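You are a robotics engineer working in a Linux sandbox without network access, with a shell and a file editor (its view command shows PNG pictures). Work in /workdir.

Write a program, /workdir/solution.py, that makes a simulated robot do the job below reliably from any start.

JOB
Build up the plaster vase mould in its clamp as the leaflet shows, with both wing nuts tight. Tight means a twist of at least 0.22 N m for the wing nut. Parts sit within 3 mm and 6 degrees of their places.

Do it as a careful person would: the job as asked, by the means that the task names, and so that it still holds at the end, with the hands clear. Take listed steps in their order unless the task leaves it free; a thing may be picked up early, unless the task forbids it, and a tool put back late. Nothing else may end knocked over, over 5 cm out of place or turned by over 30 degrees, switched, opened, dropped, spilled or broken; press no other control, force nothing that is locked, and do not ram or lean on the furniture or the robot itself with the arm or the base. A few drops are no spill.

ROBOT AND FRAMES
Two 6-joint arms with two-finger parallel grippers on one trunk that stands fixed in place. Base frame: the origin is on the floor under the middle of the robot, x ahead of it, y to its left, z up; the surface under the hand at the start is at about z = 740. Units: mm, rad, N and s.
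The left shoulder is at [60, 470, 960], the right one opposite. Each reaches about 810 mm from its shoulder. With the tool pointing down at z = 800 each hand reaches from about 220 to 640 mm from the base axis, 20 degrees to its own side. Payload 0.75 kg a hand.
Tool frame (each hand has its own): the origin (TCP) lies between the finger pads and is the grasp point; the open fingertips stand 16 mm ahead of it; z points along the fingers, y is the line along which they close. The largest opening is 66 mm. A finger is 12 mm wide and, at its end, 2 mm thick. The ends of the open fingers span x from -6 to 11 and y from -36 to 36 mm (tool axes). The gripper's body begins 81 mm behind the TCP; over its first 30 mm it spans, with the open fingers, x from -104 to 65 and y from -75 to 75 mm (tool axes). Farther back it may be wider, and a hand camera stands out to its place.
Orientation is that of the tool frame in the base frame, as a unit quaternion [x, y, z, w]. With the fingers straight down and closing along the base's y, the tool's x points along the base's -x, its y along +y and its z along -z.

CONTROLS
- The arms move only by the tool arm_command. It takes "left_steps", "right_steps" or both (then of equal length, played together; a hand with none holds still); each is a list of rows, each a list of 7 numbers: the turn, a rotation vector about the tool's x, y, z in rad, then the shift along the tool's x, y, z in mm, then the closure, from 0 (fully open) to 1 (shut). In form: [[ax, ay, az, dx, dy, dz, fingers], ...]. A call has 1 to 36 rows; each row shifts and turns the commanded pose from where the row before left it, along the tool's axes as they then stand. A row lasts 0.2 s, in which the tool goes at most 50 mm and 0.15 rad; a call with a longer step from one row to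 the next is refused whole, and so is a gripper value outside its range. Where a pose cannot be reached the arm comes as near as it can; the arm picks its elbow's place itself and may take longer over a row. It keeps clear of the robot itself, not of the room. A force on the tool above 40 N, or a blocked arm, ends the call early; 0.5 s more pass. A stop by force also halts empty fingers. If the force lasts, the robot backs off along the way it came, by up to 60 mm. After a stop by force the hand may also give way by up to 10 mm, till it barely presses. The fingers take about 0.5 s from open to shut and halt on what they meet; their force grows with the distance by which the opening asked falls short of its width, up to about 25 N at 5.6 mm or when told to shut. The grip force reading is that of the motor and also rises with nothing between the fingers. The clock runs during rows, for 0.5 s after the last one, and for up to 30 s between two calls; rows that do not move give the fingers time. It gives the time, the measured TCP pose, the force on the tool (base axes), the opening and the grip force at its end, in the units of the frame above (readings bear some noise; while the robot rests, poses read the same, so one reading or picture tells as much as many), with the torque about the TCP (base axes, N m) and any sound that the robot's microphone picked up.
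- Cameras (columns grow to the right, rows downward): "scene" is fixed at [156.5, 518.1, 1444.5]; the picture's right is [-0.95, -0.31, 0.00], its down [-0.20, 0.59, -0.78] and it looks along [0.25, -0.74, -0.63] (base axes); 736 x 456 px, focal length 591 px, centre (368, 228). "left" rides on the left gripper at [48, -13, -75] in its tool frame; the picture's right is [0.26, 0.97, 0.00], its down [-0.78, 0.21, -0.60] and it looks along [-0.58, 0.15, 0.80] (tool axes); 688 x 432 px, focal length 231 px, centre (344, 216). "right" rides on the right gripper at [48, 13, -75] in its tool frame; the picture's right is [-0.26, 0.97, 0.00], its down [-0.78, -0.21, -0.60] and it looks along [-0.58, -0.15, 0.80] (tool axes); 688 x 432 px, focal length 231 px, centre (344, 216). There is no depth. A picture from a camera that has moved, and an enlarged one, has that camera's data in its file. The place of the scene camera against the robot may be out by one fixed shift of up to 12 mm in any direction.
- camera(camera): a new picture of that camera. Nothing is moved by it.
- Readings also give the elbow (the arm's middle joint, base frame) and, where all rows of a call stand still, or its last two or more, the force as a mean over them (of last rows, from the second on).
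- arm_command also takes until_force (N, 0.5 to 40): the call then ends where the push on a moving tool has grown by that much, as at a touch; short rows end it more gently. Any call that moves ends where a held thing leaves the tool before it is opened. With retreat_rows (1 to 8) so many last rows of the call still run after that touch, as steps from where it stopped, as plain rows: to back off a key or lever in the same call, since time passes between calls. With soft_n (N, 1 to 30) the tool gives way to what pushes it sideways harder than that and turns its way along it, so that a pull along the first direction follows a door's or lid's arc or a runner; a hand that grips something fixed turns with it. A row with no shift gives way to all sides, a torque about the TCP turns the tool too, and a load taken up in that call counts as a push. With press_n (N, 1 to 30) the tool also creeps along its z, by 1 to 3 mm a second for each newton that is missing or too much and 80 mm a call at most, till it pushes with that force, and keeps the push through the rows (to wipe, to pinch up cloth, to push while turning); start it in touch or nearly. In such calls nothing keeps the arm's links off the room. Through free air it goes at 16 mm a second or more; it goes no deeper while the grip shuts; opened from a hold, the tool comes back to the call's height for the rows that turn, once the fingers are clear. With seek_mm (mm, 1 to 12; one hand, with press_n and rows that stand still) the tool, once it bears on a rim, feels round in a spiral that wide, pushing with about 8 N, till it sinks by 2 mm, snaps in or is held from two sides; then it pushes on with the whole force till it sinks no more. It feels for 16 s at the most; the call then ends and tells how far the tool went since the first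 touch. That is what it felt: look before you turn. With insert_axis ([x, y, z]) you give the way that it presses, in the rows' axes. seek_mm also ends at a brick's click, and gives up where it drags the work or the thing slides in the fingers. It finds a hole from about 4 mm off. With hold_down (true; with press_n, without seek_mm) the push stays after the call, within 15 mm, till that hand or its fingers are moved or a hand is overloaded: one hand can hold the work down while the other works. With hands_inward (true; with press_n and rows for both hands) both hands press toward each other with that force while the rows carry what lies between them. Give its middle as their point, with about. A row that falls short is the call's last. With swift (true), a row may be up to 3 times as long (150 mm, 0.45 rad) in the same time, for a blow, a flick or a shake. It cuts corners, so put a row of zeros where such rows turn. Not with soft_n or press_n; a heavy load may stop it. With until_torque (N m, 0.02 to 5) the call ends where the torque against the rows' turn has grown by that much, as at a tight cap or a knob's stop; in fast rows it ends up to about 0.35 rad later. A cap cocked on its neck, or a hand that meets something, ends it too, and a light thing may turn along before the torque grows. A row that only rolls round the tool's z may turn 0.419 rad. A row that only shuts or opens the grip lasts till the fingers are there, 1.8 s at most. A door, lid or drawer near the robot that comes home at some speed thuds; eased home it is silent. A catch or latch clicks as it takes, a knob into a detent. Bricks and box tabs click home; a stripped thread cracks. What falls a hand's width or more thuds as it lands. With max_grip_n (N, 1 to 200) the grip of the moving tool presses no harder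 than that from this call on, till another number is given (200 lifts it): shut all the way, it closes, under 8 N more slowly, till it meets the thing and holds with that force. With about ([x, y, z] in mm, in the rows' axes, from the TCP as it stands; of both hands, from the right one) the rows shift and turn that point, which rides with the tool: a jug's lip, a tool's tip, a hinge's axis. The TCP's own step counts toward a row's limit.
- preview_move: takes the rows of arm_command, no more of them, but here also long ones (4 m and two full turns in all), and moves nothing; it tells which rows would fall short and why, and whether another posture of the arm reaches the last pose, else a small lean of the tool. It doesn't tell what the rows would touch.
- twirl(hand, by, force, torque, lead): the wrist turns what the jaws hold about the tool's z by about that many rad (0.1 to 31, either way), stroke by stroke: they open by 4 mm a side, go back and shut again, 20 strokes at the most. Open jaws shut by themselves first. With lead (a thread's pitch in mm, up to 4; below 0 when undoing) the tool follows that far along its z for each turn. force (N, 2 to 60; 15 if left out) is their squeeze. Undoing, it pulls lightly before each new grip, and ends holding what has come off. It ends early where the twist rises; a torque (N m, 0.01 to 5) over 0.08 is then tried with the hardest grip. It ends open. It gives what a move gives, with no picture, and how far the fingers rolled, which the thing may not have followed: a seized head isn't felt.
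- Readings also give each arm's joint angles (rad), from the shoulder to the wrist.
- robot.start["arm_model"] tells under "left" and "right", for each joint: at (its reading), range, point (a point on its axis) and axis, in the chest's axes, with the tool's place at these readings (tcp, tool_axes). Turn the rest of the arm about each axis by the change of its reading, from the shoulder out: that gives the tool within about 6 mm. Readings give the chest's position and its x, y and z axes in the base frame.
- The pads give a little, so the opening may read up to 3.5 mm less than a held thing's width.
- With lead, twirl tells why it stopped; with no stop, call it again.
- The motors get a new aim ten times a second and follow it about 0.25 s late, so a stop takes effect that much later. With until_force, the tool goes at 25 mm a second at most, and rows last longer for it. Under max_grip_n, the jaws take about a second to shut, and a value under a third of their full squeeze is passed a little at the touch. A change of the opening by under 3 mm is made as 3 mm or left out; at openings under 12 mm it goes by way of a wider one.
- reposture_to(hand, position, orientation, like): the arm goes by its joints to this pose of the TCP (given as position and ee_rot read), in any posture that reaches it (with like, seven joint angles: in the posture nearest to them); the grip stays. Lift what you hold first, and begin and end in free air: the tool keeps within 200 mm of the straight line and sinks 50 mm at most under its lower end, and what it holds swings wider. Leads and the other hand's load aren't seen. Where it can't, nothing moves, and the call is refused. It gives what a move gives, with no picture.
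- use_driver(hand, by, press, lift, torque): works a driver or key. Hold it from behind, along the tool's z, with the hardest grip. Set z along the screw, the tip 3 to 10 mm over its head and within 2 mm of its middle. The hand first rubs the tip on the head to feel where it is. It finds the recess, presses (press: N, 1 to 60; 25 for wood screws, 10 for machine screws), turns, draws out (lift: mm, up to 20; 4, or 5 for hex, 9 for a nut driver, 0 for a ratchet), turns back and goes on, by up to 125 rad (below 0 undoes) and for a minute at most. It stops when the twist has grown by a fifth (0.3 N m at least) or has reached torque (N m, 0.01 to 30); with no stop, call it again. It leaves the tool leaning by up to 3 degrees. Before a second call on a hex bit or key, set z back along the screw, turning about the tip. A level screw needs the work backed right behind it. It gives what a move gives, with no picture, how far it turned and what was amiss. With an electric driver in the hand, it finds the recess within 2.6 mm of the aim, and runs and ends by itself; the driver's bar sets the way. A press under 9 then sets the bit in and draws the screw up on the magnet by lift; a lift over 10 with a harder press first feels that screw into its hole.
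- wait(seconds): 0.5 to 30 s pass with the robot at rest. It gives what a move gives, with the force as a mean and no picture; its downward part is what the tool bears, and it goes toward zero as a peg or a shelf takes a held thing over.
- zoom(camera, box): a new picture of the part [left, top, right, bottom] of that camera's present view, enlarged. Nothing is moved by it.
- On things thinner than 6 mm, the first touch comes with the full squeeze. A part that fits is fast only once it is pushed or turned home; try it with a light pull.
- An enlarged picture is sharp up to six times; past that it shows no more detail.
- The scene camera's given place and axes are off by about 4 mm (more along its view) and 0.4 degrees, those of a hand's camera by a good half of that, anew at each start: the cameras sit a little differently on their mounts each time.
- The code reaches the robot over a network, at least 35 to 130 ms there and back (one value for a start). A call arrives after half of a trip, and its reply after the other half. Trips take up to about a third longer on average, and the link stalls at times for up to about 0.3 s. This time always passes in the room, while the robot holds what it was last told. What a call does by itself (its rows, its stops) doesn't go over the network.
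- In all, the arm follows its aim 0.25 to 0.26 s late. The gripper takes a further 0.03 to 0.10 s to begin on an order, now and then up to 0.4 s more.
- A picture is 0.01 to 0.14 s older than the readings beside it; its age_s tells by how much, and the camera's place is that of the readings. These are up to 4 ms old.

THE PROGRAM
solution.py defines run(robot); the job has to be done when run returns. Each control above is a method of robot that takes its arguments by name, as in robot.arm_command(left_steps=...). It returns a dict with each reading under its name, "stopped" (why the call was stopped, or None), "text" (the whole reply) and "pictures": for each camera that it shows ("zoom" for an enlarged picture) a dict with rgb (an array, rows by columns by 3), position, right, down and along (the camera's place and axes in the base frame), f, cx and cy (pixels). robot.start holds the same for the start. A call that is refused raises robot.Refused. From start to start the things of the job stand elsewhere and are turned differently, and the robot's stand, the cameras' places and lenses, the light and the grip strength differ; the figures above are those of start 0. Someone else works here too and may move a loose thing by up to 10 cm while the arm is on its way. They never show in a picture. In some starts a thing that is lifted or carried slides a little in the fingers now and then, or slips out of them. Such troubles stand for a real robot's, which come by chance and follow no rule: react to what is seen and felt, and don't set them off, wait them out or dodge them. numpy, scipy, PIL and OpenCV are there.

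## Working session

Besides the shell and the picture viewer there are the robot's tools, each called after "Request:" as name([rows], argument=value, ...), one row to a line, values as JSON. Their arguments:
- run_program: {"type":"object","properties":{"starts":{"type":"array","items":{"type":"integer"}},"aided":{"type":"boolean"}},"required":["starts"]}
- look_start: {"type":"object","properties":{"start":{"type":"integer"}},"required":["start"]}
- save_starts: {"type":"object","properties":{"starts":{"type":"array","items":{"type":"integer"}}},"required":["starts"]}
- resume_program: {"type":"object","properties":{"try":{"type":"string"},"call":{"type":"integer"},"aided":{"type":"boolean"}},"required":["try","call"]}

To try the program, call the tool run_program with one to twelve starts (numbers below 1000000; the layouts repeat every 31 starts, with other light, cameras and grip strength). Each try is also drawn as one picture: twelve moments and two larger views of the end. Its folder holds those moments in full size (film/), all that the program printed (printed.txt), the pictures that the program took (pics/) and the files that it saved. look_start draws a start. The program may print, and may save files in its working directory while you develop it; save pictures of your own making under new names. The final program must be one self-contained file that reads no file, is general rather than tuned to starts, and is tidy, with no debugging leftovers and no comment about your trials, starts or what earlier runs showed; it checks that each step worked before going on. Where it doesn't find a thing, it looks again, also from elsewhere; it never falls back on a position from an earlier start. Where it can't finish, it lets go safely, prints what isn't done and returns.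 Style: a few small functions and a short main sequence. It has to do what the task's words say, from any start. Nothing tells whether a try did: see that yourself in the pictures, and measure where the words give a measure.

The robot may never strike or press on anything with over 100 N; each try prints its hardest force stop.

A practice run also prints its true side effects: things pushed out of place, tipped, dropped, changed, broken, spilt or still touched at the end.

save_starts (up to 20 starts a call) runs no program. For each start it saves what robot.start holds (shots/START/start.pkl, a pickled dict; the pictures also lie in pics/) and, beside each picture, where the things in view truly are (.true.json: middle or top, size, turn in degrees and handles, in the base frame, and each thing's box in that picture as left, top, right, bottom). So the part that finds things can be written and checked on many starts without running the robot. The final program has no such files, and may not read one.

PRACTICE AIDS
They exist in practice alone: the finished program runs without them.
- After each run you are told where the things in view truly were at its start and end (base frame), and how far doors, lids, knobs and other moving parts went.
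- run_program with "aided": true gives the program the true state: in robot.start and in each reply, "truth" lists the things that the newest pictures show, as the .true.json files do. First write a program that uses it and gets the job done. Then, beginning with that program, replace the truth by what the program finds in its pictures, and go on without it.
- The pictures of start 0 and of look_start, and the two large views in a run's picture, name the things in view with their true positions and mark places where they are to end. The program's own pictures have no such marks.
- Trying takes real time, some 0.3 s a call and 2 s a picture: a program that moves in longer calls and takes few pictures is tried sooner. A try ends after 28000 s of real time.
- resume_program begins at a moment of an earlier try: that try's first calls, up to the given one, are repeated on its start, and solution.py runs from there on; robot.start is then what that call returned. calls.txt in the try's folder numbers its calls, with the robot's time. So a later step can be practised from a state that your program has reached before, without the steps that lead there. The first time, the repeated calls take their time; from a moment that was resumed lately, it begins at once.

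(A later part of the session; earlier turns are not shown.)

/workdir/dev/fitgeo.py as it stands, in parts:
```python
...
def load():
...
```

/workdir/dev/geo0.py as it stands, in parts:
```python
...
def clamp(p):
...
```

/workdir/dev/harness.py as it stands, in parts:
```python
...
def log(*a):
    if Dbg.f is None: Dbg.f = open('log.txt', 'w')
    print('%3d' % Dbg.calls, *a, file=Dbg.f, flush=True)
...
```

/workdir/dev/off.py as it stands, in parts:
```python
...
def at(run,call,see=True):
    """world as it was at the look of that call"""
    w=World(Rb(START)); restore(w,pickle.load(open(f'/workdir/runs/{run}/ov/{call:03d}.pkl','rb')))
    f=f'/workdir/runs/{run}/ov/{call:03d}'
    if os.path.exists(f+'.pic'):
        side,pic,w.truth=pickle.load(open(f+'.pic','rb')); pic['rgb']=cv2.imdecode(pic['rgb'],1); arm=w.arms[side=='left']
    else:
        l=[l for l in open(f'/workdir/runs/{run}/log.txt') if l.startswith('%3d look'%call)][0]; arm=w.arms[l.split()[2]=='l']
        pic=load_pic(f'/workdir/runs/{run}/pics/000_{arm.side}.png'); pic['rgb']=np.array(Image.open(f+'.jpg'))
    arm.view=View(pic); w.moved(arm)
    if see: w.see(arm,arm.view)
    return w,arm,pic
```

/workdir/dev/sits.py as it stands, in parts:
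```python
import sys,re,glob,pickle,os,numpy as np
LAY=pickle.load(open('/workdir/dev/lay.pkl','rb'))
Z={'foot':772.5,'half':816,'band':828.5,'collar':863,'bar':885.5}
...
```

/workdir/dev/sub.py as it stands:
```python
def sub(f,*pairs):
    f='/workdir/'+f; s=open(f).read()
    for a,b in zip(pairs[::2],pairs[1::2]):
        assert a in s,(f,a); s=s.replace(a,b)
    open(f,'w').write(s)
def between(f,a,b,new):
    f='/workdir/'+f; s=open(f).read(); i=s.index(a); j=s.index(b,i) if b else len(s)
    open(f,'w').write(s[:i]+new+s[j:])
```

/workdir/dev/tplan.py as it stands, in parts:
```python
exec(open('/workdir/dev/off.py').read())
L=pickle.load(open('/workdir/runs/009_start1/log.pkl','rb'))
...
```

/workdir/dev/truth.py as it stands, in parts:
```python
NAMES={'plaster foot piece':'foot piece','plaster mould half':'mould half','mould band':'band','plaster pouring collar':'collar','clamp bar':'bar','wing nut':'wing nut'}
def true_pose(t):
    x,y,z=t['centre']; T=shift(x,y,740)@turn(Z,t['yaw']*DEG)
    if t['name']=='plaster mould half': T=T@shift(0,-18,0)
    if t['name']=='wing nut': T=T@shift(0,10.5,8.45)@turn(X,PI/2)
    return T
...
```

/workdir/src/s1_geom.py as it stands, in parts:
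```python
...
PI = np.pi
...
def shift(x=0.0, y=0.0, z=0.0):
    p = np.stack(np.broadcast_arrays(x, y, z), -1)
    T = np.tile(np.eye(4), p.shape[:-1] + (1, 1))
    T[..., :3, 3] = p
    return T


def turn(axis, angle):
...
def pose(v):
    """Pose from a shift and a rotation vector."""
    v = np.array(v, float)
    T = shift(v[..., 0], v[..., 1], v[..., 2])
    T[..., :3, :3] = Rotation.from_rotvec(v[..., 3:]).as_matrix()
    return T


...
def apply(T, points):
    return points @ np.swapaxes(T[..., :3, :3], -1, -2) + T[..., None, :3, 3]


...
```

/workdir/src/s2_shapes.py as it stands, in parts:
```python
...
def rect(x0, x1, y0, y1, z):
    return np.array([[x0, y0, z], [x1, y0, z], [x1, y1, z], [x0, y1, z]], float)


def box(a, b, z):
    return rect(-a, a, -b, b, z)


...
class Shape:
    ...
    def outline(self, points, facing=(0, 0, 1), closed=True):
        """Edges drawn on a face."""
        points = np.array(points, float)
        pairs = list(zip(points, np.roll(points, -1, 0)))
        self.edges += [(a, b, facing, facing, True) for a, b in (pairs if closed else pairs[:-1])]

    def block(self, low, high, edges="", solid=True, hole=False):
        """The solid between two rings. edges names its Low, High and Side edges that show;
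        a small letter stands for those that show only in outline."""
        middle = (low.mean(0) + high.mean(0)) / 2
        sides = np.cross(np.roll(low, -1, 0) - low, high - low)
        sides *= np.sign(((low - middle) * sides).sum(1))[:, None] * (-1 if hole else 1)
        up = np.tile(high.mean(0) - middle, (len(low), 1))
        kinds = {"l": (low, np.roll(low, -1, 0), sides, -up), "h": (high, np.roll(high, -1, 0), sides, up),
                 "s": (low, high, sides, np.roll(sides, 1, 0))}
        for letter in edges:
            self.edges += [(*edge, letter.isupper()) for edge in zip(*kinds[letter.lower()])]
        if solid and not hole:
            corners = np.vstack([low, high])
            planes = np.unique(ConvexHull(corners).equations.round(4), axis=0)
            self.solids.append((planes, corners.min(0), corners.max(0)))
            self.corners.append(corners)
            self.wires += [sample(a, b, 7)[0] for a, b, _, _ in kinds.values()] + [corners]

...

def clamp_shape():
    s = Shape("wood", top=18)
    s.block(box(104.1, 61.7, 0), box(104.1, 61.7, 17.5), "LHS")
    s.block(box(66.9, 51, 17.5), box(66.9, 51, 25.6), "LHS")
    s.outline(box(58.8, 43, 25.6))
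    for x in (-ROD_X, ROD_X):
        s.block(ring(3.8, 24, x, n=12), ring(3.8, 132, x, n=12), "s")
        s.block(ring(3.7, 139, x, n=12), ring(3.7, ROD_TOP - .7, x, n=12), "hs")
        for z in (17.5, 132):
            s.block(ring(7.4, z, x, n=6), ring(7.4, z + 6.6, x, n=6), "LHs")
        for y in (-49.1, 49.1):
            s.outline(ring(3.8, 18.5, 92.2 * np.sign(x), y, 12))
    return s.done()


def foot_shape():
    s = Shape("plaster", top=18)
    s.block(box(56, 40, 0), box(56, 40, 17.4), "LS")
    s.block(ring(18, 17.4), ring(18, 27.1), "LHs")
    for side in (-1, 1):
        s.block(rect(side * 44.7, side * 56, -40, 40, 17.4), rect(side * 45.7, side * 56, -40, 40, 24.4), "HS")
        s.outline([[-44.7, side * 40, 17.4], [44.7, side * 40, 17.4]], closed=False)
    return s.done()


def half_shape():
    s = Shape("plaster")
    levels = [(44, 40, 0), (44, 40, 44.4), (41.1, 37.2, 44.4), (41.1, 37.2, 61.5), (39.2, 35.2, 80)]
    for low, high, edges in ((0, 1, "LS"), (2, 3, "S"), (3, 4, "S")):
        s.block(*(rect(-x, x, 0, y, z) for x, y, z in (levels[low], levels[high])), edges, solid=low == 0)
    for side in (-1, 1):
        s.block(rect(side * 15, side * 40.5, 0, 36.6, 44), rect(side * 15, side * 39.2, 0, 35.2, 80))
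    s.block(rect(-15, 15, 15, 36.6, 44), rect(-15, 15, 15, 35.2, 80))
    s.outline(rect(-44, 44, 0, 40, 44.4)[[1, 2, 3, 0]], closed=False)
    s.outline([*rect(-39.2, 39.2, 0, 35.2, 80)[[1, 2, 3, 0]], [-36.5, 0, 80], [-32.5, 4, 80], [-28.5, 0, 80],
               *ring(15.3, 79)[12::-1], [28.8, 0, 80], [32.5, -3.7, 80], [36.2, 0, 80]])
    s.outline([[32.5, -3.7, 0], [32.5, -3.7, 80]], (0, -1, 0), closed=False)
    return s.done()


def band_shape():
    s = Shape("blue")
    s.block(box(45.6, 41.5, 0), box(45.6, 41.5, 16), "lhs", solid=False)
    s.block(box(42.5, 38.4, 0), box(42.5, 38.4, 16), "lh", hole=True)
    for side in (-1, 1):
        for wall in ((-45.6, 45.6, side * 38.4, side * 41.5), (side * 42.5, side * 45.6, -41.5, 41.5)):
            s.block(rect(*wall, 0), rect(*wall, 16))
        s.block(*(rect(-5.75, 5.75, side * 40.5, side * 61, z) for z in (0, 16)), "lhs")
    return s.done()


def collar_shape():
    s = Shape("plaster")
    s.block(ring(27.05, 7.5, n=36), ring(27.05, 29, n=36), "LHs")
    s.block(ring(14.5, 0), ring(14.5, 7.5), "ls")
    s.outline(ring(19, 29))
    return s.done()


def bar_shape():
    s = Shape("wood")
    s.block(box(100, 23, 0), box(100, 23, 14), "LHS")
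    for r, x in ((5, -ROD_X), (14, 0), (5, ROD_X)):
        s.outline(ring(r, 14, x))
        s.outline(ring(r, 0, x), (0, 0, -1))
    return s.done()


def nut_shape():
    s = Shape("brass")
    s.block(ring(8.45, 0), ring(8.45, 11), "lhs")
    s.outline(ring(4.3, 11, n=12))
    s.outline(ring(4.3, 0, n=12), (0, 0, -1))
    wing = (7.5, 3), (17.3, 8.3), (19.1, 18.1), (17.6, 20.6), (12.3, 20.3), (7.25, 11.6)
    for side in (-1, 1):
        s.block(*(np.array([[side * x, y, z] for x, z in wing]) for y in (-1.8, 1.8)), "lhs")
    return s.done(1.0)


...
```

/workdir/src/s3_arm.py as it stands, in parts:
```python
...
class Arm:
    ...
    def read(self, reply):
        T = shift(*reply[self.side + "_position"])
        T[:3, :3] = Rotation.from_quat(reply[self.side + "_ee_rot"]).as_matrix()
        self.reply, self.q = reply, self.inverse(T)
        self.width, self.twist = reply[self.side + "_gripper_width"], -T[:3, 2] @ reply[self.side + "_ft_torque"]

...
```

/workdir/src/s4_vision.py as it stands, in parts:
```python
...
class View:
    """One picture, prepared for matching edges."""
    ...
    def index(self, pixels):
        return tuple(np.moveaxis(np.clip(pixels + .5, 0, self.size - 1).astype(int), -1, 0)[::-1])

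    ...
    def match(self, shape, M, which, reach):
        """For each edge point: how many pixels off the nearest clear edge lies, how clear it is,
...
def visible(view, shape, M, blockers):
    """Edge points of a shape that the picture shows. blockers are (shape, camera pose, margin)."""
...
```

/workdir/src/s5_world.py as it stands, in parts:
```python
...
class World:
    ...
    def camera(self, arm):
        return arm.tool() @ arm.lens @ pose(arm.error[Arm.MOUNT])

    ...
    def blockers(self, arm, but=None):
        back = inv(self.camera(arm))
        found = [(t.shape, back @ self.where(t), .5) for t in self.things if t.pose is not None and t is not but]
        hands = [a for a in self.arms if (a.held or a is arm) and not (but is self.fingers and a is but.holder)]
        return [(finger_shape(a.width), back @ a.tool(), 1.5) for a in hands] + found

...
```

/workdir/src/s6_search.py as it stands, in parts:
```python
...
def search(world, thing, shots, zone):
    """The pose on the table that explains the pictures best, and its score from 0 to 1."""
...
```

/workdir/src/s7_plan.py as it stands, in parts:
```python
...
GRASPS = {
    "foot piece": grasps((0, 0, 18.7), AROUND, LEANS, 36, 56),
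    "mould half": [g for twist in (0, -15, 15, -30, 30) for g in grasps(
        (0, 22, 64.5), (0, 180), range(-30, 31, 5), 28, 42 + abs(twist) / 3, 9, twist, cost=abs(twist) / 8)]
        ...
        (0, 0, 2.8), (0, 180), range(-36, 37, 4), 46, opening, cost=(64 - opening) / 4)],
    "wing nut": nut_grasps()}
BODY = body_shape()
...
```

View /tmp/c.png

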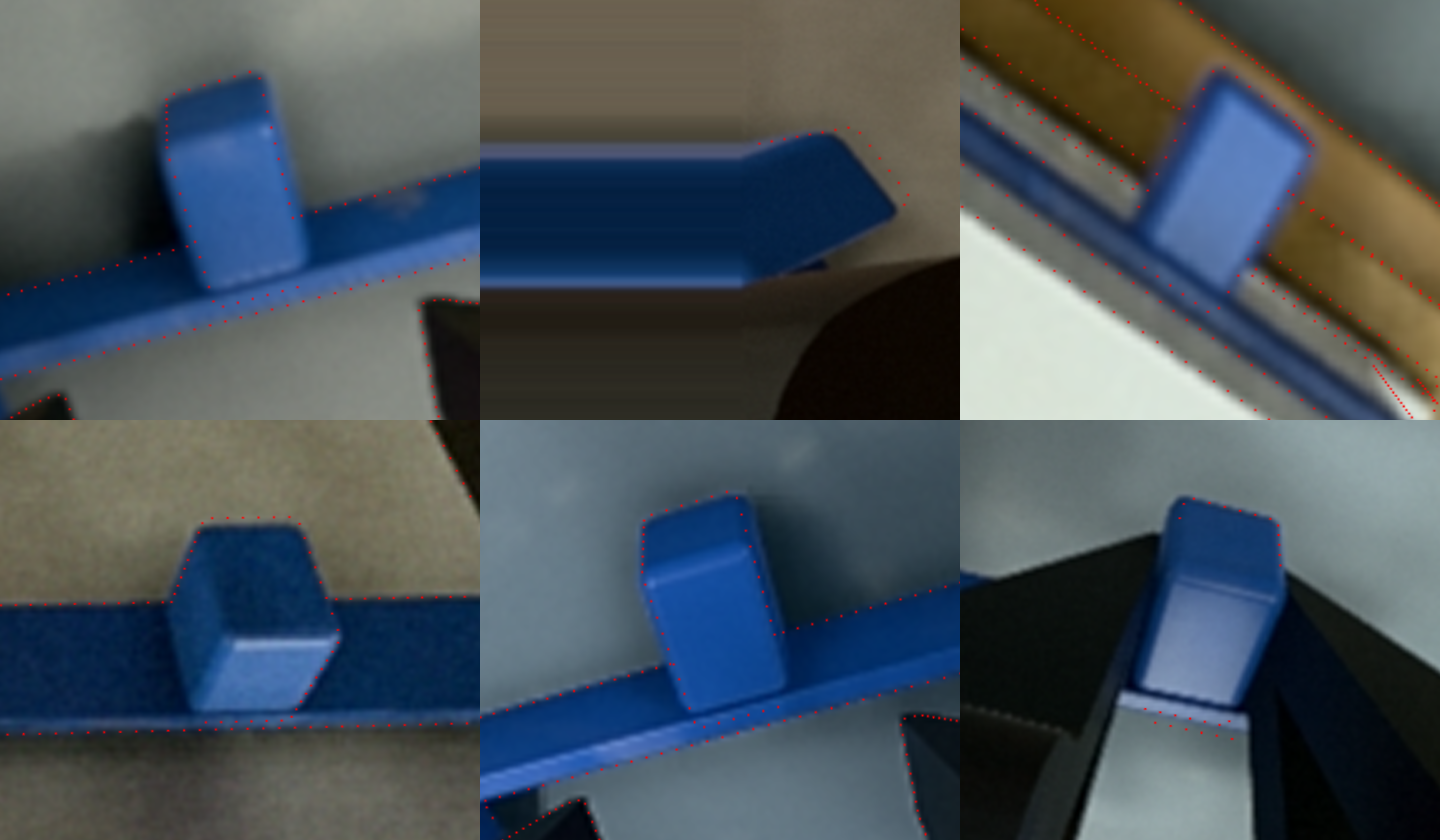

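```bash
cd /workdir; export OMP_NUM_THREADS=1 OPENBLAS_NUM_THREADS=1; cat > /tmp/ed.py <<'EOF'
exec(open('/workdir/dev/sub.py').read())
sub('src/s2_shapes.py',
'''    s.block(box(45.6, 41.5, 0), box(45.6, 41.5, 16), "lhs", solid=False)
    s.block(box(42.5, 38.4, 0), box(42.5, 38.4, 16), "lh", hole=True)
    for side in (-1, 1):
        for wall in ((-45.6, 45.6, side * 38.4, side * 41.5), (side * 42.5, side * 45.6, -41.5, 41.5)):
            s.block(rect(*wall, 0), rect(*wall, 16))
        s.block(*(rect(-5.75, 5.75, side * 40.5, side * 61, z) for z in (0, 16)), "lhs")
''','''    s.block(box(45.6, 41.5, .2), box(45.6, 41.5, 15.8), "lhs", solid=False)
    s.block(box(42.5, 38.4, .2), box(42.1, 38.1, 15.8), "lh", hole=True)
    for side in (-1, 1):
        for wall in ((-45.6, 45.6, side * 38.4, side * 41.5), (side * 42.5, side * 45.6, -41.5, 41.5)):
            s.block(rect(*wall, .2), rect(*wall, 15.8))
        s.block(*([[x, side * y, z] for x, _, z in rect(-6.7, 6.7, 1.3, 14.7, 0)[:, [0, 2, 1]]] for y in (40, 60.6)), "hs")
''',
'''        a small letter stands for those that show only in outline."""
''','''        a small letter stands for those that show only in outline."""
        low, high = np.array(low), np.array(high)
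''',
'np.array([[side * x, y, z] for x, z in wing]) for y','[[side * x, y, z] for x, z in wing] for y',
'([[x, side * y, z] for x, _, z in rect(-6.7, 6.7, 1.3, 14.7, 0)[:, [0, 2, 1]]] for y in (40, 60.6))','(rect(-6.7, 6.7, 1.3, 14.7, side * y)[:, [0, 2, 1]] for y in (40, 60.6))')
EOF
python3 /tmp/ed.py
cat > dev/refit.py <<'EOF'
"""bundle adjustment of the numbers in the shape functions against aided pictures"""
exec(open('/workdir/dev/off.py').read())
import re
SRC=open('/workdir/src/s2_shapes.py').read()
FN={'clamp':'clamp_shape','foot piece':'foot_shape','mould half':'half_shape','band':'band_shape','collar':'collar_shape','bar':'bar_shape','wing nut':'nut_shape'}
NUM=r'(?<![\w.])(\d*\.\d+|\d+)(?![\w.])'
def source(n): return re.search(r'def %s\(\):\n(?:    .*\n)+'%FN[n],SRC)[0]
def editable(line): return not re.search(r'Shape\(|done\(|for low|def ',line)
def literals(n):
    out=set()
    for l in source(n).split('\n'):
        if editable(l): out|={m for m in re.findall(NUM,re.sub(r'n=\d+|\[\[[\d, ]+\]\]|\[12::-1\]|\[:, \[0, 2, 1\]\]|, 12\)\)','',l)) if m not in('0','1')}
    return sorted(out,key=float)
def make(n,P):
    def one(l):
        keep=[]; l=re.sub(r'n=\d+|\[\[[\d, ]+\]\]|\[12::-1\]|\[:, \[0, 2, 1\]\]|, 12\)\)',lambda m:keep.append(m[0]) or '@',l)
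        l=re.sub(NUM,lambda m:repr(float(P[n,m[0]])) if (n,m[0]) in P else m[0],l)
        return re.sub('@',lambda m:keep.pop(0),l)
    g=dict(globals()); exec('\n'.join(one(l) if editable(l) else l for l in source(n).split('\n')),g); return g[FN[n]]()
keys=[(n,l) for n in FN for l in literals(n)]; P0={k:float(k[1]) for k in keys}; P=dict(P0)
LAY=pickle.load(open('/workdir/dev/lay.pkl','rb'))
SEAT={'foot piece':18,'mould half':36,'band':80.5,'collar':108.5,'bar':138.5}; zk=list(SEAT)
files=sorted(glob.glob('/workdir/runs/024_start*/ov/*.pic')); rnd=np.random.default_rng(0); rnd.shuffle(files); data=[]
for f in files:
    run,call=f.split('/')[-3],int(f[-7:-4]); st=int(run.split('start')[1])
    line=[l for l in open(f'/workdir/runs/{run}/log.txt') if l.startswith('%3d look'%call)]
    if not line or not re.search(r'cl[789]\d|cl100',line[0]) or call>520 and rnd.random()<.8: continue
    w,arm,pic=at(run,call,False); C=shift(*LAY[st%31][0],740)@turn(Z,PI/2); E=C@inv(w.clamp.pose); objs=[[w.clamp.name,C,False]]
    for t in w.things[1:]:
        if t.pose is None or t.holder or t.name=='wing nut': continue
        for u in w.truth or []:
            if NAMES.get(u['name'])==t.name and u['tilt']==0:
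                T=true_pose(u); T[2,3]+=SEAT[t.name]*t.placed
                if norm((T-E@t.pose)[:3,3])<4: objs.append([t.name,T,t.placed])
    if len(objs)>1: data.append([pic,inv(E@w.camera(arm)),objs,[b for b in w.blockers(arm) if b[2]>1 or any(b[0] is t.shape for t in w.things if t.holder or t.name=='wing nut')]])
    if len(data)>=int(sys.argv[1]): break
print(len(data),flush=True); dz=np.zeros(5); n=len(keys)+5
for outer in range(3):
    S={k:make(k,P) for k in FN}; D={k:{} for k in FN}
    for j,k in enumerate(keys):
        s=make(k[0],{**P,k:P[k]+1e-4})
        if s.points.shape==S[k[0]].points.shape: D[k[0]][j]=(s.points-S[k[0]].points)/1e-4
    H=np.zeros((n,n)); B=np.zeros(n); sup={k:[] for k in FN}
    for d in data:
        pic,back,objs,blk=d; v=View(pic); m=6+3*len(objs); u=np.zeros(m)
        for reach in (4,3,2,2):
            A=np.zeros((m+n+1,m+n+1))
            Ms=[back@T@pose([u[6+3*i],u[7+3*i],dz[zk.index(k)] if pl else 0,0,0,u[8+3*i]]) for i,(k,T,pl) in enumerate(objs)]
            for i,(k,T,pl) in enumerate(objs):
                M=Ms[i]; s=S[k]
                which=visible(v,s,M,blk+[(S[o[0]],N,.5) for j,(o,N) in enumerate(zip(objs,Ms)) if j!=i])
                if len(which)<25: continue
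                off,wt,J=v.match(s,M,which,reach); R=np.zeros((len(off),m+n+1))
                if reach==2: sup[k].append(np.mean((wt>0)&(abs(off)<1.2)))
                g=J[:,:3]@M[:3,:3].T; R[:,:3]=g; R[:,3:6]=np.cross(apply(M,s.points[which]),g); R[:,6+3*i:9+3*i]=J[:,[0,1,5]]
                for j,dp in D[k].items(): R[:,m+j]=(J[:,:3]*dp[which]).sum(1)
                if pl: R[:,m+len(keys)+zk.index(k)]=J[:,2]
                R[:,-1]=off; wt=wt/(1+(off/(.45*reach))**2)**2/.25; sh=wt*(np.unique(s.edge[which])[:,None]==s.edge[which])
                A+=R.T*wt@R-(sh@R).T/(sh.sum(1)+16)@(sh@R)
            pr=np.r_[[5]*3,[.03]*3,[.02,.02,.0005],[.4,.4,.006]*(len(objs)-1)]**-2.
            A[:m,:m]+=np.diag(pr); A[6:m,-1]-=pr[6:]*u[6:]; A[-1,6:m]=A[6:m,-1]
            step=np.linalg.solve(A[:m,:m],A[:m,-1]); back=pose(step[:6])@back; u[6:]+=step[6:]
        d[1]=back; K=A[m:,m:]-A[m:,:m]@np.linalg.solve(A[:m,:m],A[:m,m:]); H+=K[:n,:n]/10; B+=K[:n,-1]/10
    cur=np.r_[[P[k]-P0[k] for k in keys],dz]; pr=np.full(n,1/.6**2); step=np.linalg.solve(H+np.diag(pr),B-pr*cur); cur+=step
    P={k:P0[k]+c for k,c in zip(keys,cur)}; dz=cur[-5:]; sd=np.sqrt(np.diag(inv(H+np.diag(pr))))
    print(outer,{k:round(float(np.mean(x)),3) for k,x in sup.items() if x},dz,flush=True)
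for k in FN: print(k,' '.join('%s>%.2f(%.2f)'%(q[1],P[q],sd[j]) for j,q in enumerate(keys) if q[0]==k and sd[j]<.5))
EOF
timeout 570 python3 dev/refit.py 320
```

```text
320
0 {'clamp': 0.903, 'foot piece': 0.89, 'mould half': 0.845, 'band': 0.922, 'collar': 0.95, 'bar': 0.955} [-0.2 -0.2  0.3  0.  -0. ]
1 {'clamp': 0.924, 'foot piece': 0.898, 'mould half': 0.857, 'band': 0.93, 'collar': 0.952, 'bar': 0.973} [-0.1 -0.2  0.4  0.1 -0.1]
2 {'clamp': 0.926, 'foot piece': 0.905, 'mould half': 0.858, 'band': 0.937, 'collar': 0.943, 'bar': 0.972} [-0.1 -0.2  0.4  0.1 -0.1]
clamp .7>1.90(0.13) 3.7>3.72(0.04) 3.8>3.73(0.02) 6.6>6.66(0.08) 7.4>7.41(0.03) 17.5>16.80(0.09) 18.5>18.27(0.10) 25.6>25.11(0.10) 43>42.81(0.06) 49.1>49.04(0.05) 51>50.88(0.04) 58.8>58.96(0.06) 61.7>61.64(0.04) 66.9>66.85(0.04) 92.2>92.16(0.05) 104.1>104.63(0.05) 132>131.23(0.13)
foot piece 17.4>17.16(0.25) 18>18.05(0.06) 24.4>24.37(0.25) 27.1>26.75(0.26) 40>40.19(0.06) 44.7>44.26(0.23) 45.7>46.38(0.08) 56>56.19(0.07)
mould half 3.7>3.80(0.13) 4>3.99(0.16) 15.3>14.99(0.05) 28.5>28.69(0.21) 28.8>28.59(0.23) 32.5>32.46(0.09) 35.2>35.32(0.07) 36.2>36.48(0.23) 36.5>36.38(0.20) 37.2>37.22(0.13) 39.2>39.21(0.06) 40>40.01(0.09) 41.1>41.08(0.08) 44>43.99(0.07) 44.4>44.65(0.15) 61.5>61.43(0.47) 79>78.20(0.15) 80>79.84(0.13)
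band .2>0.33(0.21) 1.3>0.93(0.24) 6.7>6.58(0.05) 14.7>14.98(0.23) 15.8>15.41(0.20) 38.1>37.94(0.11) 38.4>38.35(0.16) 41.5>41.52(0.08) 42.1>41.81(0.10) 45.6>45.36(0.08) 60.6>60.45(0.10)
collar 7.5>7.30(0.23) 19>18.80(0.05) 27.05>27.08(0.05) 29>28.71(0.20)
bar 5>4.51(0.04) 14>13.55(0.03) 23>22.92(0.04) 100>99.93(0.07)
wing nut 
```

```bash
cd /workdir && wc -l src/*.py && cat build.sh && cat src/s1*.py src/s2*.py src/s3*.py
```

```text
   92 src/s1_geom.py
  208 src/s2_shapes.py
  187 src/s3_arm.py
  119 src/s4_vision.py
  138 src/s5_world.py
   90 src/s6_search.py
  293 src/s7_plan.py
  421 src/s8_skills.py
   93 src/s9_main.py
 1641 total
#!/bin/bash
cd /workdir; cat src/s[0-9]*.py "$@" > solution.py; python3 -c "import ast;ast.parse(open('solution.py').read())"; python3 -m pyflakes solution.py 2>/dev/null | head; wc -l solution.py
"""Builds the plaster vase mould in its clamp and tightens both wing nuts.

Every part has a small edge model. The hand cameras fit these models, and one
filter keeps both the parts' poses and each arm's true kinematics up to date.
Units: mm and rad. Poses are 4 x 4 matrices, or stacks of them.
"""
import collections
import contextlib
import functools
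import itertools

import cv2
import numpy as np
from numpy.linalg import inv, norm
from scipy.spatial import ConvexHull
from scipy.spatial.transform import Rotation

TABLE = 740.0
OPEN = 66.0
TIPS = np.array([3.0, 0, 12])
ROD_X, ROD_TOP = 82.0, 162.0
SNUG, TIGHT = .25, .4
X, Y, Z = 0, 1, 2
PI = np.pi
DEG = PI / 180


class Trouble(Exception):
    """A step did not work."""


class Slid(Trouble):
    """The held thing has moved in the fingers, so that its way has to be planned anew."""


# ------------------------------------------------------------------ poses

def shift(x=0.0, y=0.0, z=0.0):
    p = np.stack(np.broadcast_arrays(x, y, z), -1)
    T = np.tile(np.eye(4), p.shape[:-1] + (1, 1))
    T[..., :3, 3] = p
    return T


def turn(axis, angle):
    T = np.tile(np.eye(4), np.shape(angle) + (1, 1))
    i, j = (axis + 1) % 3, (axis + 2) % 3
    T[..., i, i] = T[..., j, j] = np.cos(angle)
    T[..., j, i] = np.sin(angle)
    T[..., i, j] = -T[..., j, i]
    return T


def pose(v):
    """Pose from a shift and a rotation vector."""
    v = np.array(v, float)
    T = shift(v[..., 0], v[..., 1], v[..., 2])
    T[..., :3, :3] = Rotation.from_rotvec(v[..., 3:]).as_matrix()
    return T


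def vector(T):
    """Shift and rotation vector of a pose."""
    return np.concatenate([T[..., :3, 3], Rotation.from_matrix(T[..., :3, :3]).as_rotvec()], -1)


def nudge(T, v):
    """T shifted, and turned about its own origin, along the outer axes."""
    D = pose(v)
    out = D @ T
    out[..., :3, 3] = T[..., :3, 3] + D[..., :3, 3]
    return out


def apply(T, points):
    return points @ np.swapaxes(T[..., :3, :3], -1, -2) + T[..., None, :3, 3]


def line(A, B, step=5.0):
    """Poses along the straight way from A to B, without A."""
    v = np.r_[B[:3, 3] - A[:3, 3], vector(B @ inv(A))[3:]]
    n = int(max(norm(v[:3]), 150 * norm(v[3:])) / step) + 1
    return nudge(A, np.arange(1, n + 1)[:, None] / n * v)


def heading(T):
    return np.arctan2(T[..., 1, 0], T[..., 0, 0])


def wrap(angle, period=2 * PI):
    return (angle + period / 2) % period - period / 2


# ----------------------------------------------------------------- shapes

def rect(x0, x1, y0, y1, z):
    return np.array([[x0, y0, z], [x1, y0, z], [x1, y1, z], [x0, y1, z]], float)


def box(a, b, z):
    return rect(-a, a, -b, b, z)


def ring(r, z, x=0, y=0, n=24):
    a = np.arange(n) * 2 * PI / n
    return np.c_[x + r * np.cos(a), y + r * np.sin(a), np.full(n, z)]


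def sample(a, b, step):
    """Points along the segments from a to b, and the segment that each lies on."""
    counts = np.maximum(1, np.round(norm(b - a, axis=1) / step)).astype(int)
    i = np.repeat(np.arange(len(a)), counts)
    t = np.concatenate([(np.arange(c) + .5) / c for c in counts])
    return a[i] + t[:, None] * (b - a)[i], i


class Shape:
    """Edges for the cameras to match, and convex solids that hide and obstruct."""

    def __init__(self, colour=None, top=np.inf):
        self.colour, self.top = colour, top
        self.edges, self.solids, self.corners, self.wires = [], [], [], []

    def outline(self, points, facing=(0, 0, 1), closed=True):
        """Edges drawn on a face."""
        points = np.array(points, float)
        pairs = list(zip(points, np.roll(points, -1, 0)))
        self.edges += [(a, b, facing, facing, True) for a, b in (pairs if closed else pairs[:-1])]

    def block(self, low, high, edges="", solid=True, hole=False):
        """The solid between two rings. edges names its Low, High and Side edges that show;
        a small letter stands for those that show only in outline."""
        low, high = np.array(low), np.array(high)
        middle = (low.mean(0) + high.mean(0)) / 2
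        sides = np.cross(np.roll(low, -1, 0) - low, high - low)
        sides *= np.sign(((low - middle) * sides).sum(1))[:, None] * (-1 if hole else 1)
        up = np.tile(high.mean(0) - middle, (len(low), 1))
        kinds = {"l": (low, np.roll(low, -1, 0), sides, -up), "h": (high, np.roll(high, -1, 0), sides, up),
                 "s": (low, high, sides, np.roll(sides, 1, 0))}
        for letter in edges:
            self.edges += [(*edge, letter.isupper()) for edge in zip(*kinds[letter.lower()])]
        if solid and not hole:
            corners = np.vstack([low, high])
            planes = np.unique(ConvexHull(corners).equations.round(4), axis=0)
            self.solids.append((planes, corners.min(0), corners.max(0)))
            self.corners.append(corners)
            self.wires += [sample(a, b, 7)[0] for a, b, _, _ in kinds.values()] + [corners]

    def done(self, step=2.0):
        self.wire = np.vstack(self.wires)
        self.low, self.high = self.wire.min(0), self.wire.max(0)
        self.middle = (self.low + self.high) / 2
        self.radius = norm(self.wire - self.middle, axis=1).max()
        if self.edges:
            a, b, one, other, sharp = (np.array(column) for column in zip(*self.edges))
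            points, i = sample(a, b, step)
            mixed = np.argsort(np.arange(len(i)) * .618034 % 1)
            i, self.points, self.step = i[mixed], points[mixed], step
            self.edge, self.along = i, ((b - a) / norm(b - a, axis=1)[:, None])[i]
            self.faces, self.sharp = np.array([one[i], other[i]], float), sharp[i]
        return self

    def facing(self, eye, which=slice(None)):
        """Which edge points are turned towards an eye, or each of several."""
        one, other = (eye @ F.T > (F * self.points[which]).sum(1) for F in self.faces[:, which])
        return (one != other) | (one & self.sharp[which])

    def hides(self, points, eye, grow=-.15):
        hidden = np.zeros(len(points), bool)
        for planes, _, _ in self.solids:
            a, b = (p @ planes[:, :3].T + planes[:, 3] - grow for p in (points, eye))
            t = a / np.where(a == b, 1e-9, a - b)
            enter = np.where(a > 0, np.where(b > 0, 2, t), 0).max(1)
            hidden |= enter < np.where((a <= 0) & (b > 0), t, 1).min(1)
        return hidden

    def gaps(self, points, limit):
        """For each row of points, about its least distance from the solids, if under limit."""
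        gaps = np.full(len(points), float(limit))
        rows, columns = np.nonzero(((points > self.low - limit) & (points < self.high + limit)).all(-1))
        points = points[rows, columns]
        for planes, low, high in self.solids:
            near = ((points > low - limit) & (points < high + limit)).all(-1)
            np.minimum.at(gaps, rows[near], (points[near] @ planes[:, :3].T + planes[:, 3]).max(1))
        return gaps


def clamp_shape():
    s = Shape("wood", top=18)
    s.block(box(104.1, 61.7, 0), box(104.1, 61.7, 17.5), "LHS")
    s.block(box(66.9, 51, 17.5), box(66.9, 51, 25.6), "LHS")
    s.outline(box(58.8, 43, 25.6))
    for x in (-ROD_X, ROD_X):
        s.block(ring(3.8, 24, x, n=12), ring(3.8, 132, x, n=12), "s")
        s.block(ring(3.7, 139, x, n=12), ring(3.7, ROD_TOP - .7, x, n=12), "hs")
        for z in (17.5, 132):
            s.block(ring(7.4, z, x, n=6), ring(7.4, z + 6.6, x, n=6), "LHs")
        for y in (-49.1, 49.1):
            s.outline(ring(3.8, 18.5, 92.2 * np.sign(x), y, 12))
    return s.done()


def foot_shape():
    s = Shape("plaster", top=18)
    s.block(box(56, 40, 0), box(56, 40, 17.4), "LS")
    s.block(ring(18, 17.4), ring(18, 27.1), "LHs")
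    for side in (-1, 1):
        s.block(rect(side * 44.7, side * 56, -40, 40, 17.4), rect(side * 45.7, side * 56, -40, 40, 24.4), "HS")
        s.outline([[-44.7, side * 40, 17.4], [44.7, side * 40, 17.4]], closed=False)
    return s.done()


def half_shape():
    s = Shape("plaster")
    levels = [(44, 40, 0), (44, 40, 44.4), (41.1, 37.2, 44.4), (41.1, 37.2, 61.5), (39.2, 35.2, 80)]
    for low, high, edges in ((0, 1, "LS"), (2, 3, "S"), (3, 4, "S")):
        s.block(*(rect(-x, x, 0, y, z) for x, y, z in (levels[low], levels[high])), edges, solid=low == 0)
    for side in (-1, 1):
        s.block(rect(side * 15, side * 40.5, 0, 36.6, 44), rect(side * 15, side * 39.2, 0, 35.2, 80))
    s.block(rect(-15, 15, 15, 36.6, 44), rect(-15, 15, 15, 35.2, 80))
    s.outline(rect(-44, 44, 0, 40, 44.4)[[1, 2, 3, 0]], closed=False)
    s.outline([*rect(-39.2, 39.2, 0, 35.2, 80)[[1, 2, 3, 0]], [-36.5, 0, 80], [-32.5, 4, 80], [-28.5, 0, 80],
               *ring(15.3, 79)[12::-1], [28.8, 0, 80], [32.5, -3.7, 80], [36.2, 0, 80]])
    s.outline([[32.5, -3.7, 0], [32.5, -3.7, 80]], (0, -1, 0), closed=False)
    return s.done()


def band_shape():
    s = Shape("blue")
    s.block(box(45.6, 41.5, .2), box(45.6, 41.5, 15.8), "lhs", solid=False)
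    s.block(box(42.5, 38.4, .2), box(42.1, 38.1, 15.8), "lh", hole=True)
    for side in (-1, 1):
        for wall in ((-45.6, 45.6, side * 38.4, side * 41.5), (side * 42.5, side * 45.6, -41.5, 41.5)):
            s.block(rect(*wall, .2), rect(*wall, 15.8))
        s.block(*(rect(-6.7, 6.7, 1.3, 14.7, side * y)[:, [0, 2, 1]] for y in (40, 60.6)), "hs")
    return s.done()


def collar_shape():
    s = Shape("plaster")
    s.block(ring(27.05, 7.5, n=36), ring(27.05, 29, n=36), "LHs")
    s.block(ring(14.5, 0), ring(14.5, 7.5), "ls")
    s.outline(ring(19, 29))
    return s.done()


def bar_shape():
    s = Shape("wood")
    s.block(box(100, 23, 0), box(100, 23, 14), "LHS")
    for r, x in ((5, -ROD_X), (14, 0), (5, ROD_X)):
        s.outline(ring(r, 14, x))
        s.outline(ring(r, 0, x), (0, 0, -1))
    return s.done()


def nut_shape():
    s = Shape("brass")
    s.block(ring(8.45, 0), ring(8.45, 11), "lhs")
    s.outline(ring(4.3, 11, n=12))
    s.outline(ring(4.3, 0, n=12), (0, 0, -1))
    wing = (7.5, 3), (17.3, 8.3), (19.1, 18.1), (17.6, 20.6), (12.3, 20.3), (7.25, 11.6)
    for side in (-1, 1):
        s.block(*([[side * x, y, z] for x, z in wing] for y in (-1.8, 1.8)), "lhs")
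    return s.done(1.0)


@functools.lru_cache(64)
def finger_shape(opening):
    """The fingers in their tool frame."""
    s = Shape()
    levels = [(-1.7, 8, 0, 1.8, 16.44), (-16.1, 16.1, 4, 19.9, -24), (-23.5, 19, 4.5, 25, -36),
              (-29, 28, 5.5, 26.5, -46), (-29, 28, 5.5, 26.5, -56), (-20, 20, 3, 26.5, -76)]
    for side in (-1, 1):
        rings = [rect(x0, x1, side * (opening / 2 + y0), side * (opening / 2 + y1), z) for x0, x1, y0, y1, z in levels]
        for k in range(len(rings) - 1):
            s.block(rings[k], rings[k + 1], "" if k else "ls")
    return s.done(1.0)


def body_shape():
    """The gripper's body, its camera and the wrist in the tool frame, with a margin."""
    s = Shape()
    for x0, x1, y, z0, z1 in ((-28, 33, 79, -77, -105), (-48, 48, 45, -97, -245),
                              (-110, -45, 27, -93, -155), (40, 71, 33, -65, -112)):
        s.block(rect(x0, x1, -y, y, z0), rect(x0, x1, -y, y, z1))
    return s.done()


@functools.lru_cache(4)
def fence_shape(back):
    """Room kept free round the work, measured from the clamp along the base's axes: the leaflets
    from back onwards, the other tools on the left and the slab roller on the right."""
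    s = Shape()
    s.block(rect(back, 400, -265, 165, 0), rect(back + 135, 400, -265, 165, 270))
    s.block(rect(260, 400, 165, 600, 0), rect(165, 400, 165, 600, 275))
    for *ground, height in ((-110, 260, 320, 600, 35), (38, 72, 363, 397, 189),
                            (39, 74, -700, -266, 102), (60, 400, -700, -360, 140)):
        s.block(rect(*ground, 0), rect(*ground, height))
    s.wires = s.corners
    return s.done()

# ------------------------------------------------------------------- arms

class Arm:
    """One arm: its kinematics, what is known of their errors, and its motion."""

    SPREAD = np.r_[[.05] * 6, [.05] * 4, [4] * 3, [.008] * 3, 1.8, 1.8, 4, [.005] * 3, [1] * 3, [.004] * 3]
    ZERO, FLEX, BASE, MOUNT, DRIFT = slice(0, 6), slice(6, 10), slice(10, 16), slice(16, 22), slice(22, 28)
    SAG, PLAY = np.array([0, -.008, 0, 0, 0, 0]), np.array([.003, .019, .005, .004, .004, .003])

    def __init__(self, robot, side):
        self.robot, self.side, self.sign, self.view = robot, side, 1 if side == "left" else -1, None
        start, model = robot.start, robot.start["arm_model"][side]
        shoulder, elbow, wrist = np.array(model["point"])[[1, 3, 5]]
        self.base = shift(*(shoulder + start["chest position"]))
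        self.links = norm(elbow - shoulder), norm(wrist - elbow), norm(model["tcp"] - wrist)
        self.error = np.zeros(len(self.SPREAD))
        self.read(start)
        joints = [0, 1, 3, 4, 5, 6]
        zero = (self.q - np.array(start[side + "_joint angles"])[joints]) * [0, 1, 1, 0, 0, 0]
        self.low, self.high = np.array(model["range"])[joints].T + zero + [[.07], [-.07]]
        self.low[[2, 4]] = .22, .3
        self.aim, self.closure, self.held, self.grasp = self.q.copy(), 0.0, None, None
        self.sag, self.way = self.SAG, np.zeros(6)
        self.lens = inv(self.forward(self.q)) @ camera_pose(start["pictures"][side])

    def frames(self, q):
        """Frames of the shoulder, elbow, forearm, wrist and tool at joint angles q."""
        q = np.moveaxis(q, -1, 0)
        shoulder = self.base @ turn(Z, q[0]) @ turn(Y, q[1])
        elbow = shoulder @ shift(z=self.links[0]) @ turn(Y, q[2])
        forearm = elbow @ shift(z=self.links[1]) @ turn(Z, q[3])
        wrist = forearm @ turn(Y, q[4])
        return shoulder, elbow, forearm, wrist, wrist @ turn(Z, q[5]) @ shift(z=self.links[2])

    def forward(self, q):
        return self.frames(q)[-1]

    def inverse(self, T):
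        a, b, hand = self.links
        x, y, z = np.moveaxis(T[..., :3, 3] - hand * T[..., :3, 2] - self.base[:3, 3], -1, 0)
        bend = np.arccos(np.clip((x * x + y * y + z * z - a * a - b * b) / (2 * a * b), -1, 1))
        pan = np.arctan2(y, x)
        lift = np.arctan2(np.hypot(x, y), z) - np.arctan2(b * np.sin(bend), a + b * np.cos(bend))
        W = turn(Y, -lift - bend) @ turn(Z, -pan) @ T
        return np.stack([pan, lift, bend, np.arctan2(W[..., 1, 2], W[..., 0, 2]),
                         np.arccos(np.clip(W[..., 2, 2], -1, 1)), np.arctan2(W[..., 2, 1], -W[..., 2, 0])], -1)

    def slack(self, q, error):
        """How far the joints truly stand from their readings: wrong zeros and bending under weight."""
        frames = self.frames(q)
        weight = frames[-1][..., :3, 3] - 120 * frames[-1][..., :3, 2]
        lever = [(np.cross(weight - F[..., :3, 3], [0, 0, -1]) * F[..., :3, axis]).sum(-1)
                 for F, axis in zip(frames, (Y, Y, Z, Y))]
        out = error[..., self.ZERO] + 0 * q
        out[..., 1:5] += error[..., self.FLEX] * np.stack(lever, -1) / 500
        return out

    def footing(self, error):
        return self.base @ pose(error[..., self.BASE]) @ inv(self.base)

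    def tool(self, q=None, error=None):
        """True pose of the tool at readings q."""
        q, error = self.q if q is None else q, self.error if error is None else error
        return self.footing(error) @ self.forward(q + self.slack(q, error)) @ pose(error[..., self.DRIFT])

    def joints(self, T):
        """Readings at which the tool truly stands at T, and whether the arm can go there."""
        true = self.inverse(inv(self.footing(self.error)) @ T @ inv(pose(self.error[self.DRIFT])))
        q = true - self.slack(true - self.slack(true, self.error), self.error)
        return q, ((q > self.low) & (q < self.high)).all(-1) & (true[..., 2] > .1)

    def read(self, reply):
        T = shift(*reply[self.side + "_position"])
        T[:3, :3] = Rotation.from_quat(reply[self.side + "_ee_rot"]).as_matrix()
        self.reply, self.q = reply, self.inverse(T)
        self.width, self.twist = reply[self.side + "_gripper_width"], -T[:3, 2] @ reply[self.side + "_ft_torque"]

    def rows(self, aim):
        """Rows that take the joints' aim to a new one."""
        limit = .4 if np.allclose(aim[:5], self.aim[:5], atol=1e-9) else .14
        for count in itertools.count(2):
            T = self.forward(np.linspace(self.aim, aim, count))
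            steps = vector(inv(T[:-1]) @ T[1:]).round(7)
            if norm(steps[:, :3], axis=1).max() < 45 and norm(steps[:, 3:], axis=1).max() < limit:
                self.aim = np.array(aim)
                return [[*v[3:], *v[:3], self.closure] for v in steps.tolist()]

    def send(self, aims, **options):
        """Plays joint aims as rows. Returns why it was stopped, or None."""
        rows = [row for aim in aims for row in self.rows(aim)]
        for i in range(0, len(rows), 36):
            self.read(self.robot.arm_command(**{self.side + "_steps": rows[i:i + 36]}, **options))
            if self.reply["stopped"]:
                self.aim = self.q.copy()
                return self.reply["stopped"]
        return None

    def lag(self):
        """How far the joints rest from their aim, beyond their friction."""
        return self.aim - self.q - self.PLAY * self.way

    def settle(self, share):
        """Learns the sag in free air. Too large a lag means that the robot has changed the aim itself."""
        self.sag = self.sag + share * (self.lag() - self.sag)
        if (abs(self.lag() - self.SAG) > [.02, .045, .03, .025, .025, .025]).any():
            self.aim, self.sag = self.aim - self.lag() + self.SAG, self.SAG

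    def follow(self, path, touching=False, **options):
        """Drives the joints along a path, aiming past it by their friction and sag."""
        aims = []
        for step, q in zip(np.diff([self.q, *path], axis=0), path):
            self.way = np.clip(self.way + step / .002, -1, 1)
            aims.append(q + self.sag + self.PLAY * self.way)
        stopped = self.send([*aims, aims[-1]], **options)
        if stopped and not options:
            raise Trouble(f"the {self.side} arm was stopped: {stopped}")
        if not stopped and not touching:
            self.settle(.6)
        return stopped

    def move(self, *poses, step=8.0, **options):
        """Goes straight from pose to pose."""
        poses = [self.tool(), *poses]
        path, possible = self.joints(np.concatenate([line(A, B, step) for A, B in zip(poses, poses[1:])]))
        if abs(np.diff([self.q, *path], axis=0)).max() > 1 or not np.isfinite(path).all():
            raise Trouble(f"the {self.side} arm cannot go straight there")
        return self.follow(np.clip(path, self.low - [.03, .03, .1, .03, .1, .03], self.high + .03), **options)

    def offset(self, T, point, q=None):
        """The shift of a point of the tool, and the turn, that would bring the tool to T."""
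        now = self.tool(q)
        return np.concatenate([(apply(T, point[None]) - apply(now, point[None]))[..., 0, :],
                               vector(T @ inv(now))[..., 3:]], -1)

    def trim(self, T, point, within, tries=8):
        """Corrects the pose until each part of its offset lies within the given bounds.
        The joints move by jerks, so the finer ones do most of it."""
        jerk = np.array([.003, .006, .013, .006, .009, .005])
        for _ in range(tries):
            miss = self.offset(T, point) / within
            if abs(miss).max() < 1 or abs(self.lag() - self.sag).max() > .035:
                break
            J = (miss - self.offset(T, point, self.q + 1e-4 * np.eye(6)) / within).T / 1e-4
            choices = []
            for used in itertools.product((0, 1), repeat=6):
                K = J * used
                step = np.linalg.solve(K.T @ K + 200 * np.eye(6), K.T @ miss)
                left = ((miss - K @ step) ** 2).sum() + ((K * jerk) ** 2).sum() / 12 + 200 * step @ step
                choices.append((left, used, step))
            step = min(choices[1:])[2]
            step *= min(1, .04 / abs(step).max())
            way = np.where(abs(step) > 1e-6, np.sign(step), self.way)
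            aim = self.aim + step + self.PLAY * (way - self.way)
            self.way = way
            if self.send([aim, aim]):
                raise Trouble(f"the {self.side} arm was stopped: {self.reply['stopped']}")
        return abs(self.offset(T, point) / within).max() < 1

    def raised(self, q, up):
        """Joints q with the hand raised by the shoulder alone, which moves it without sideways jerks."""
        return q - np.multiply.outer(up, np.eye(6)[1]) / norm((self.forward(q) - self.base)[:2, 3])

    def sink(self, depth):
        """Lowers the hand by the shoulder alone, till it has gone that deep or bears lightly on something."""
        floor = self.tool()[2, 3] - depth
        self.follow(self.raised(self.q, -np.linspace(0, depth, int(abs(depth) / 2) + 2)[1:]), touching=True)
        for _ in range(2):
            if self.tool()[2, 3] > floor + 1.5:
                self.send(self.raised(self.aim, [-1.5, -3, -3]))

    def roll(self, by, **options):
        """Turns the last joint alone, slowly. Returns why it was stopped, or None."""
        turns = np.linspace(0, by, int(abs(by) / .13) + 2)[1:]
        self.way[5] = np.sign(by)
        return self.send(self.aim + np.outer([*turns, by], np.eye(6)[5]), **options)

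    def grip(self, opening, force=200):
        self.closure = float(np.clip(1 - opening / OPEN, 0, 1))
        self.send([self.aim] * 3, max_grip_n=force)


def camera_pose(picture):
    T = shift(*picture["position"])
    T[:3, :3] = Rotation.from_matrix(np.transpose([picture[k] for k in ("right", "down", "along")])).as_matrix()
    return T
```

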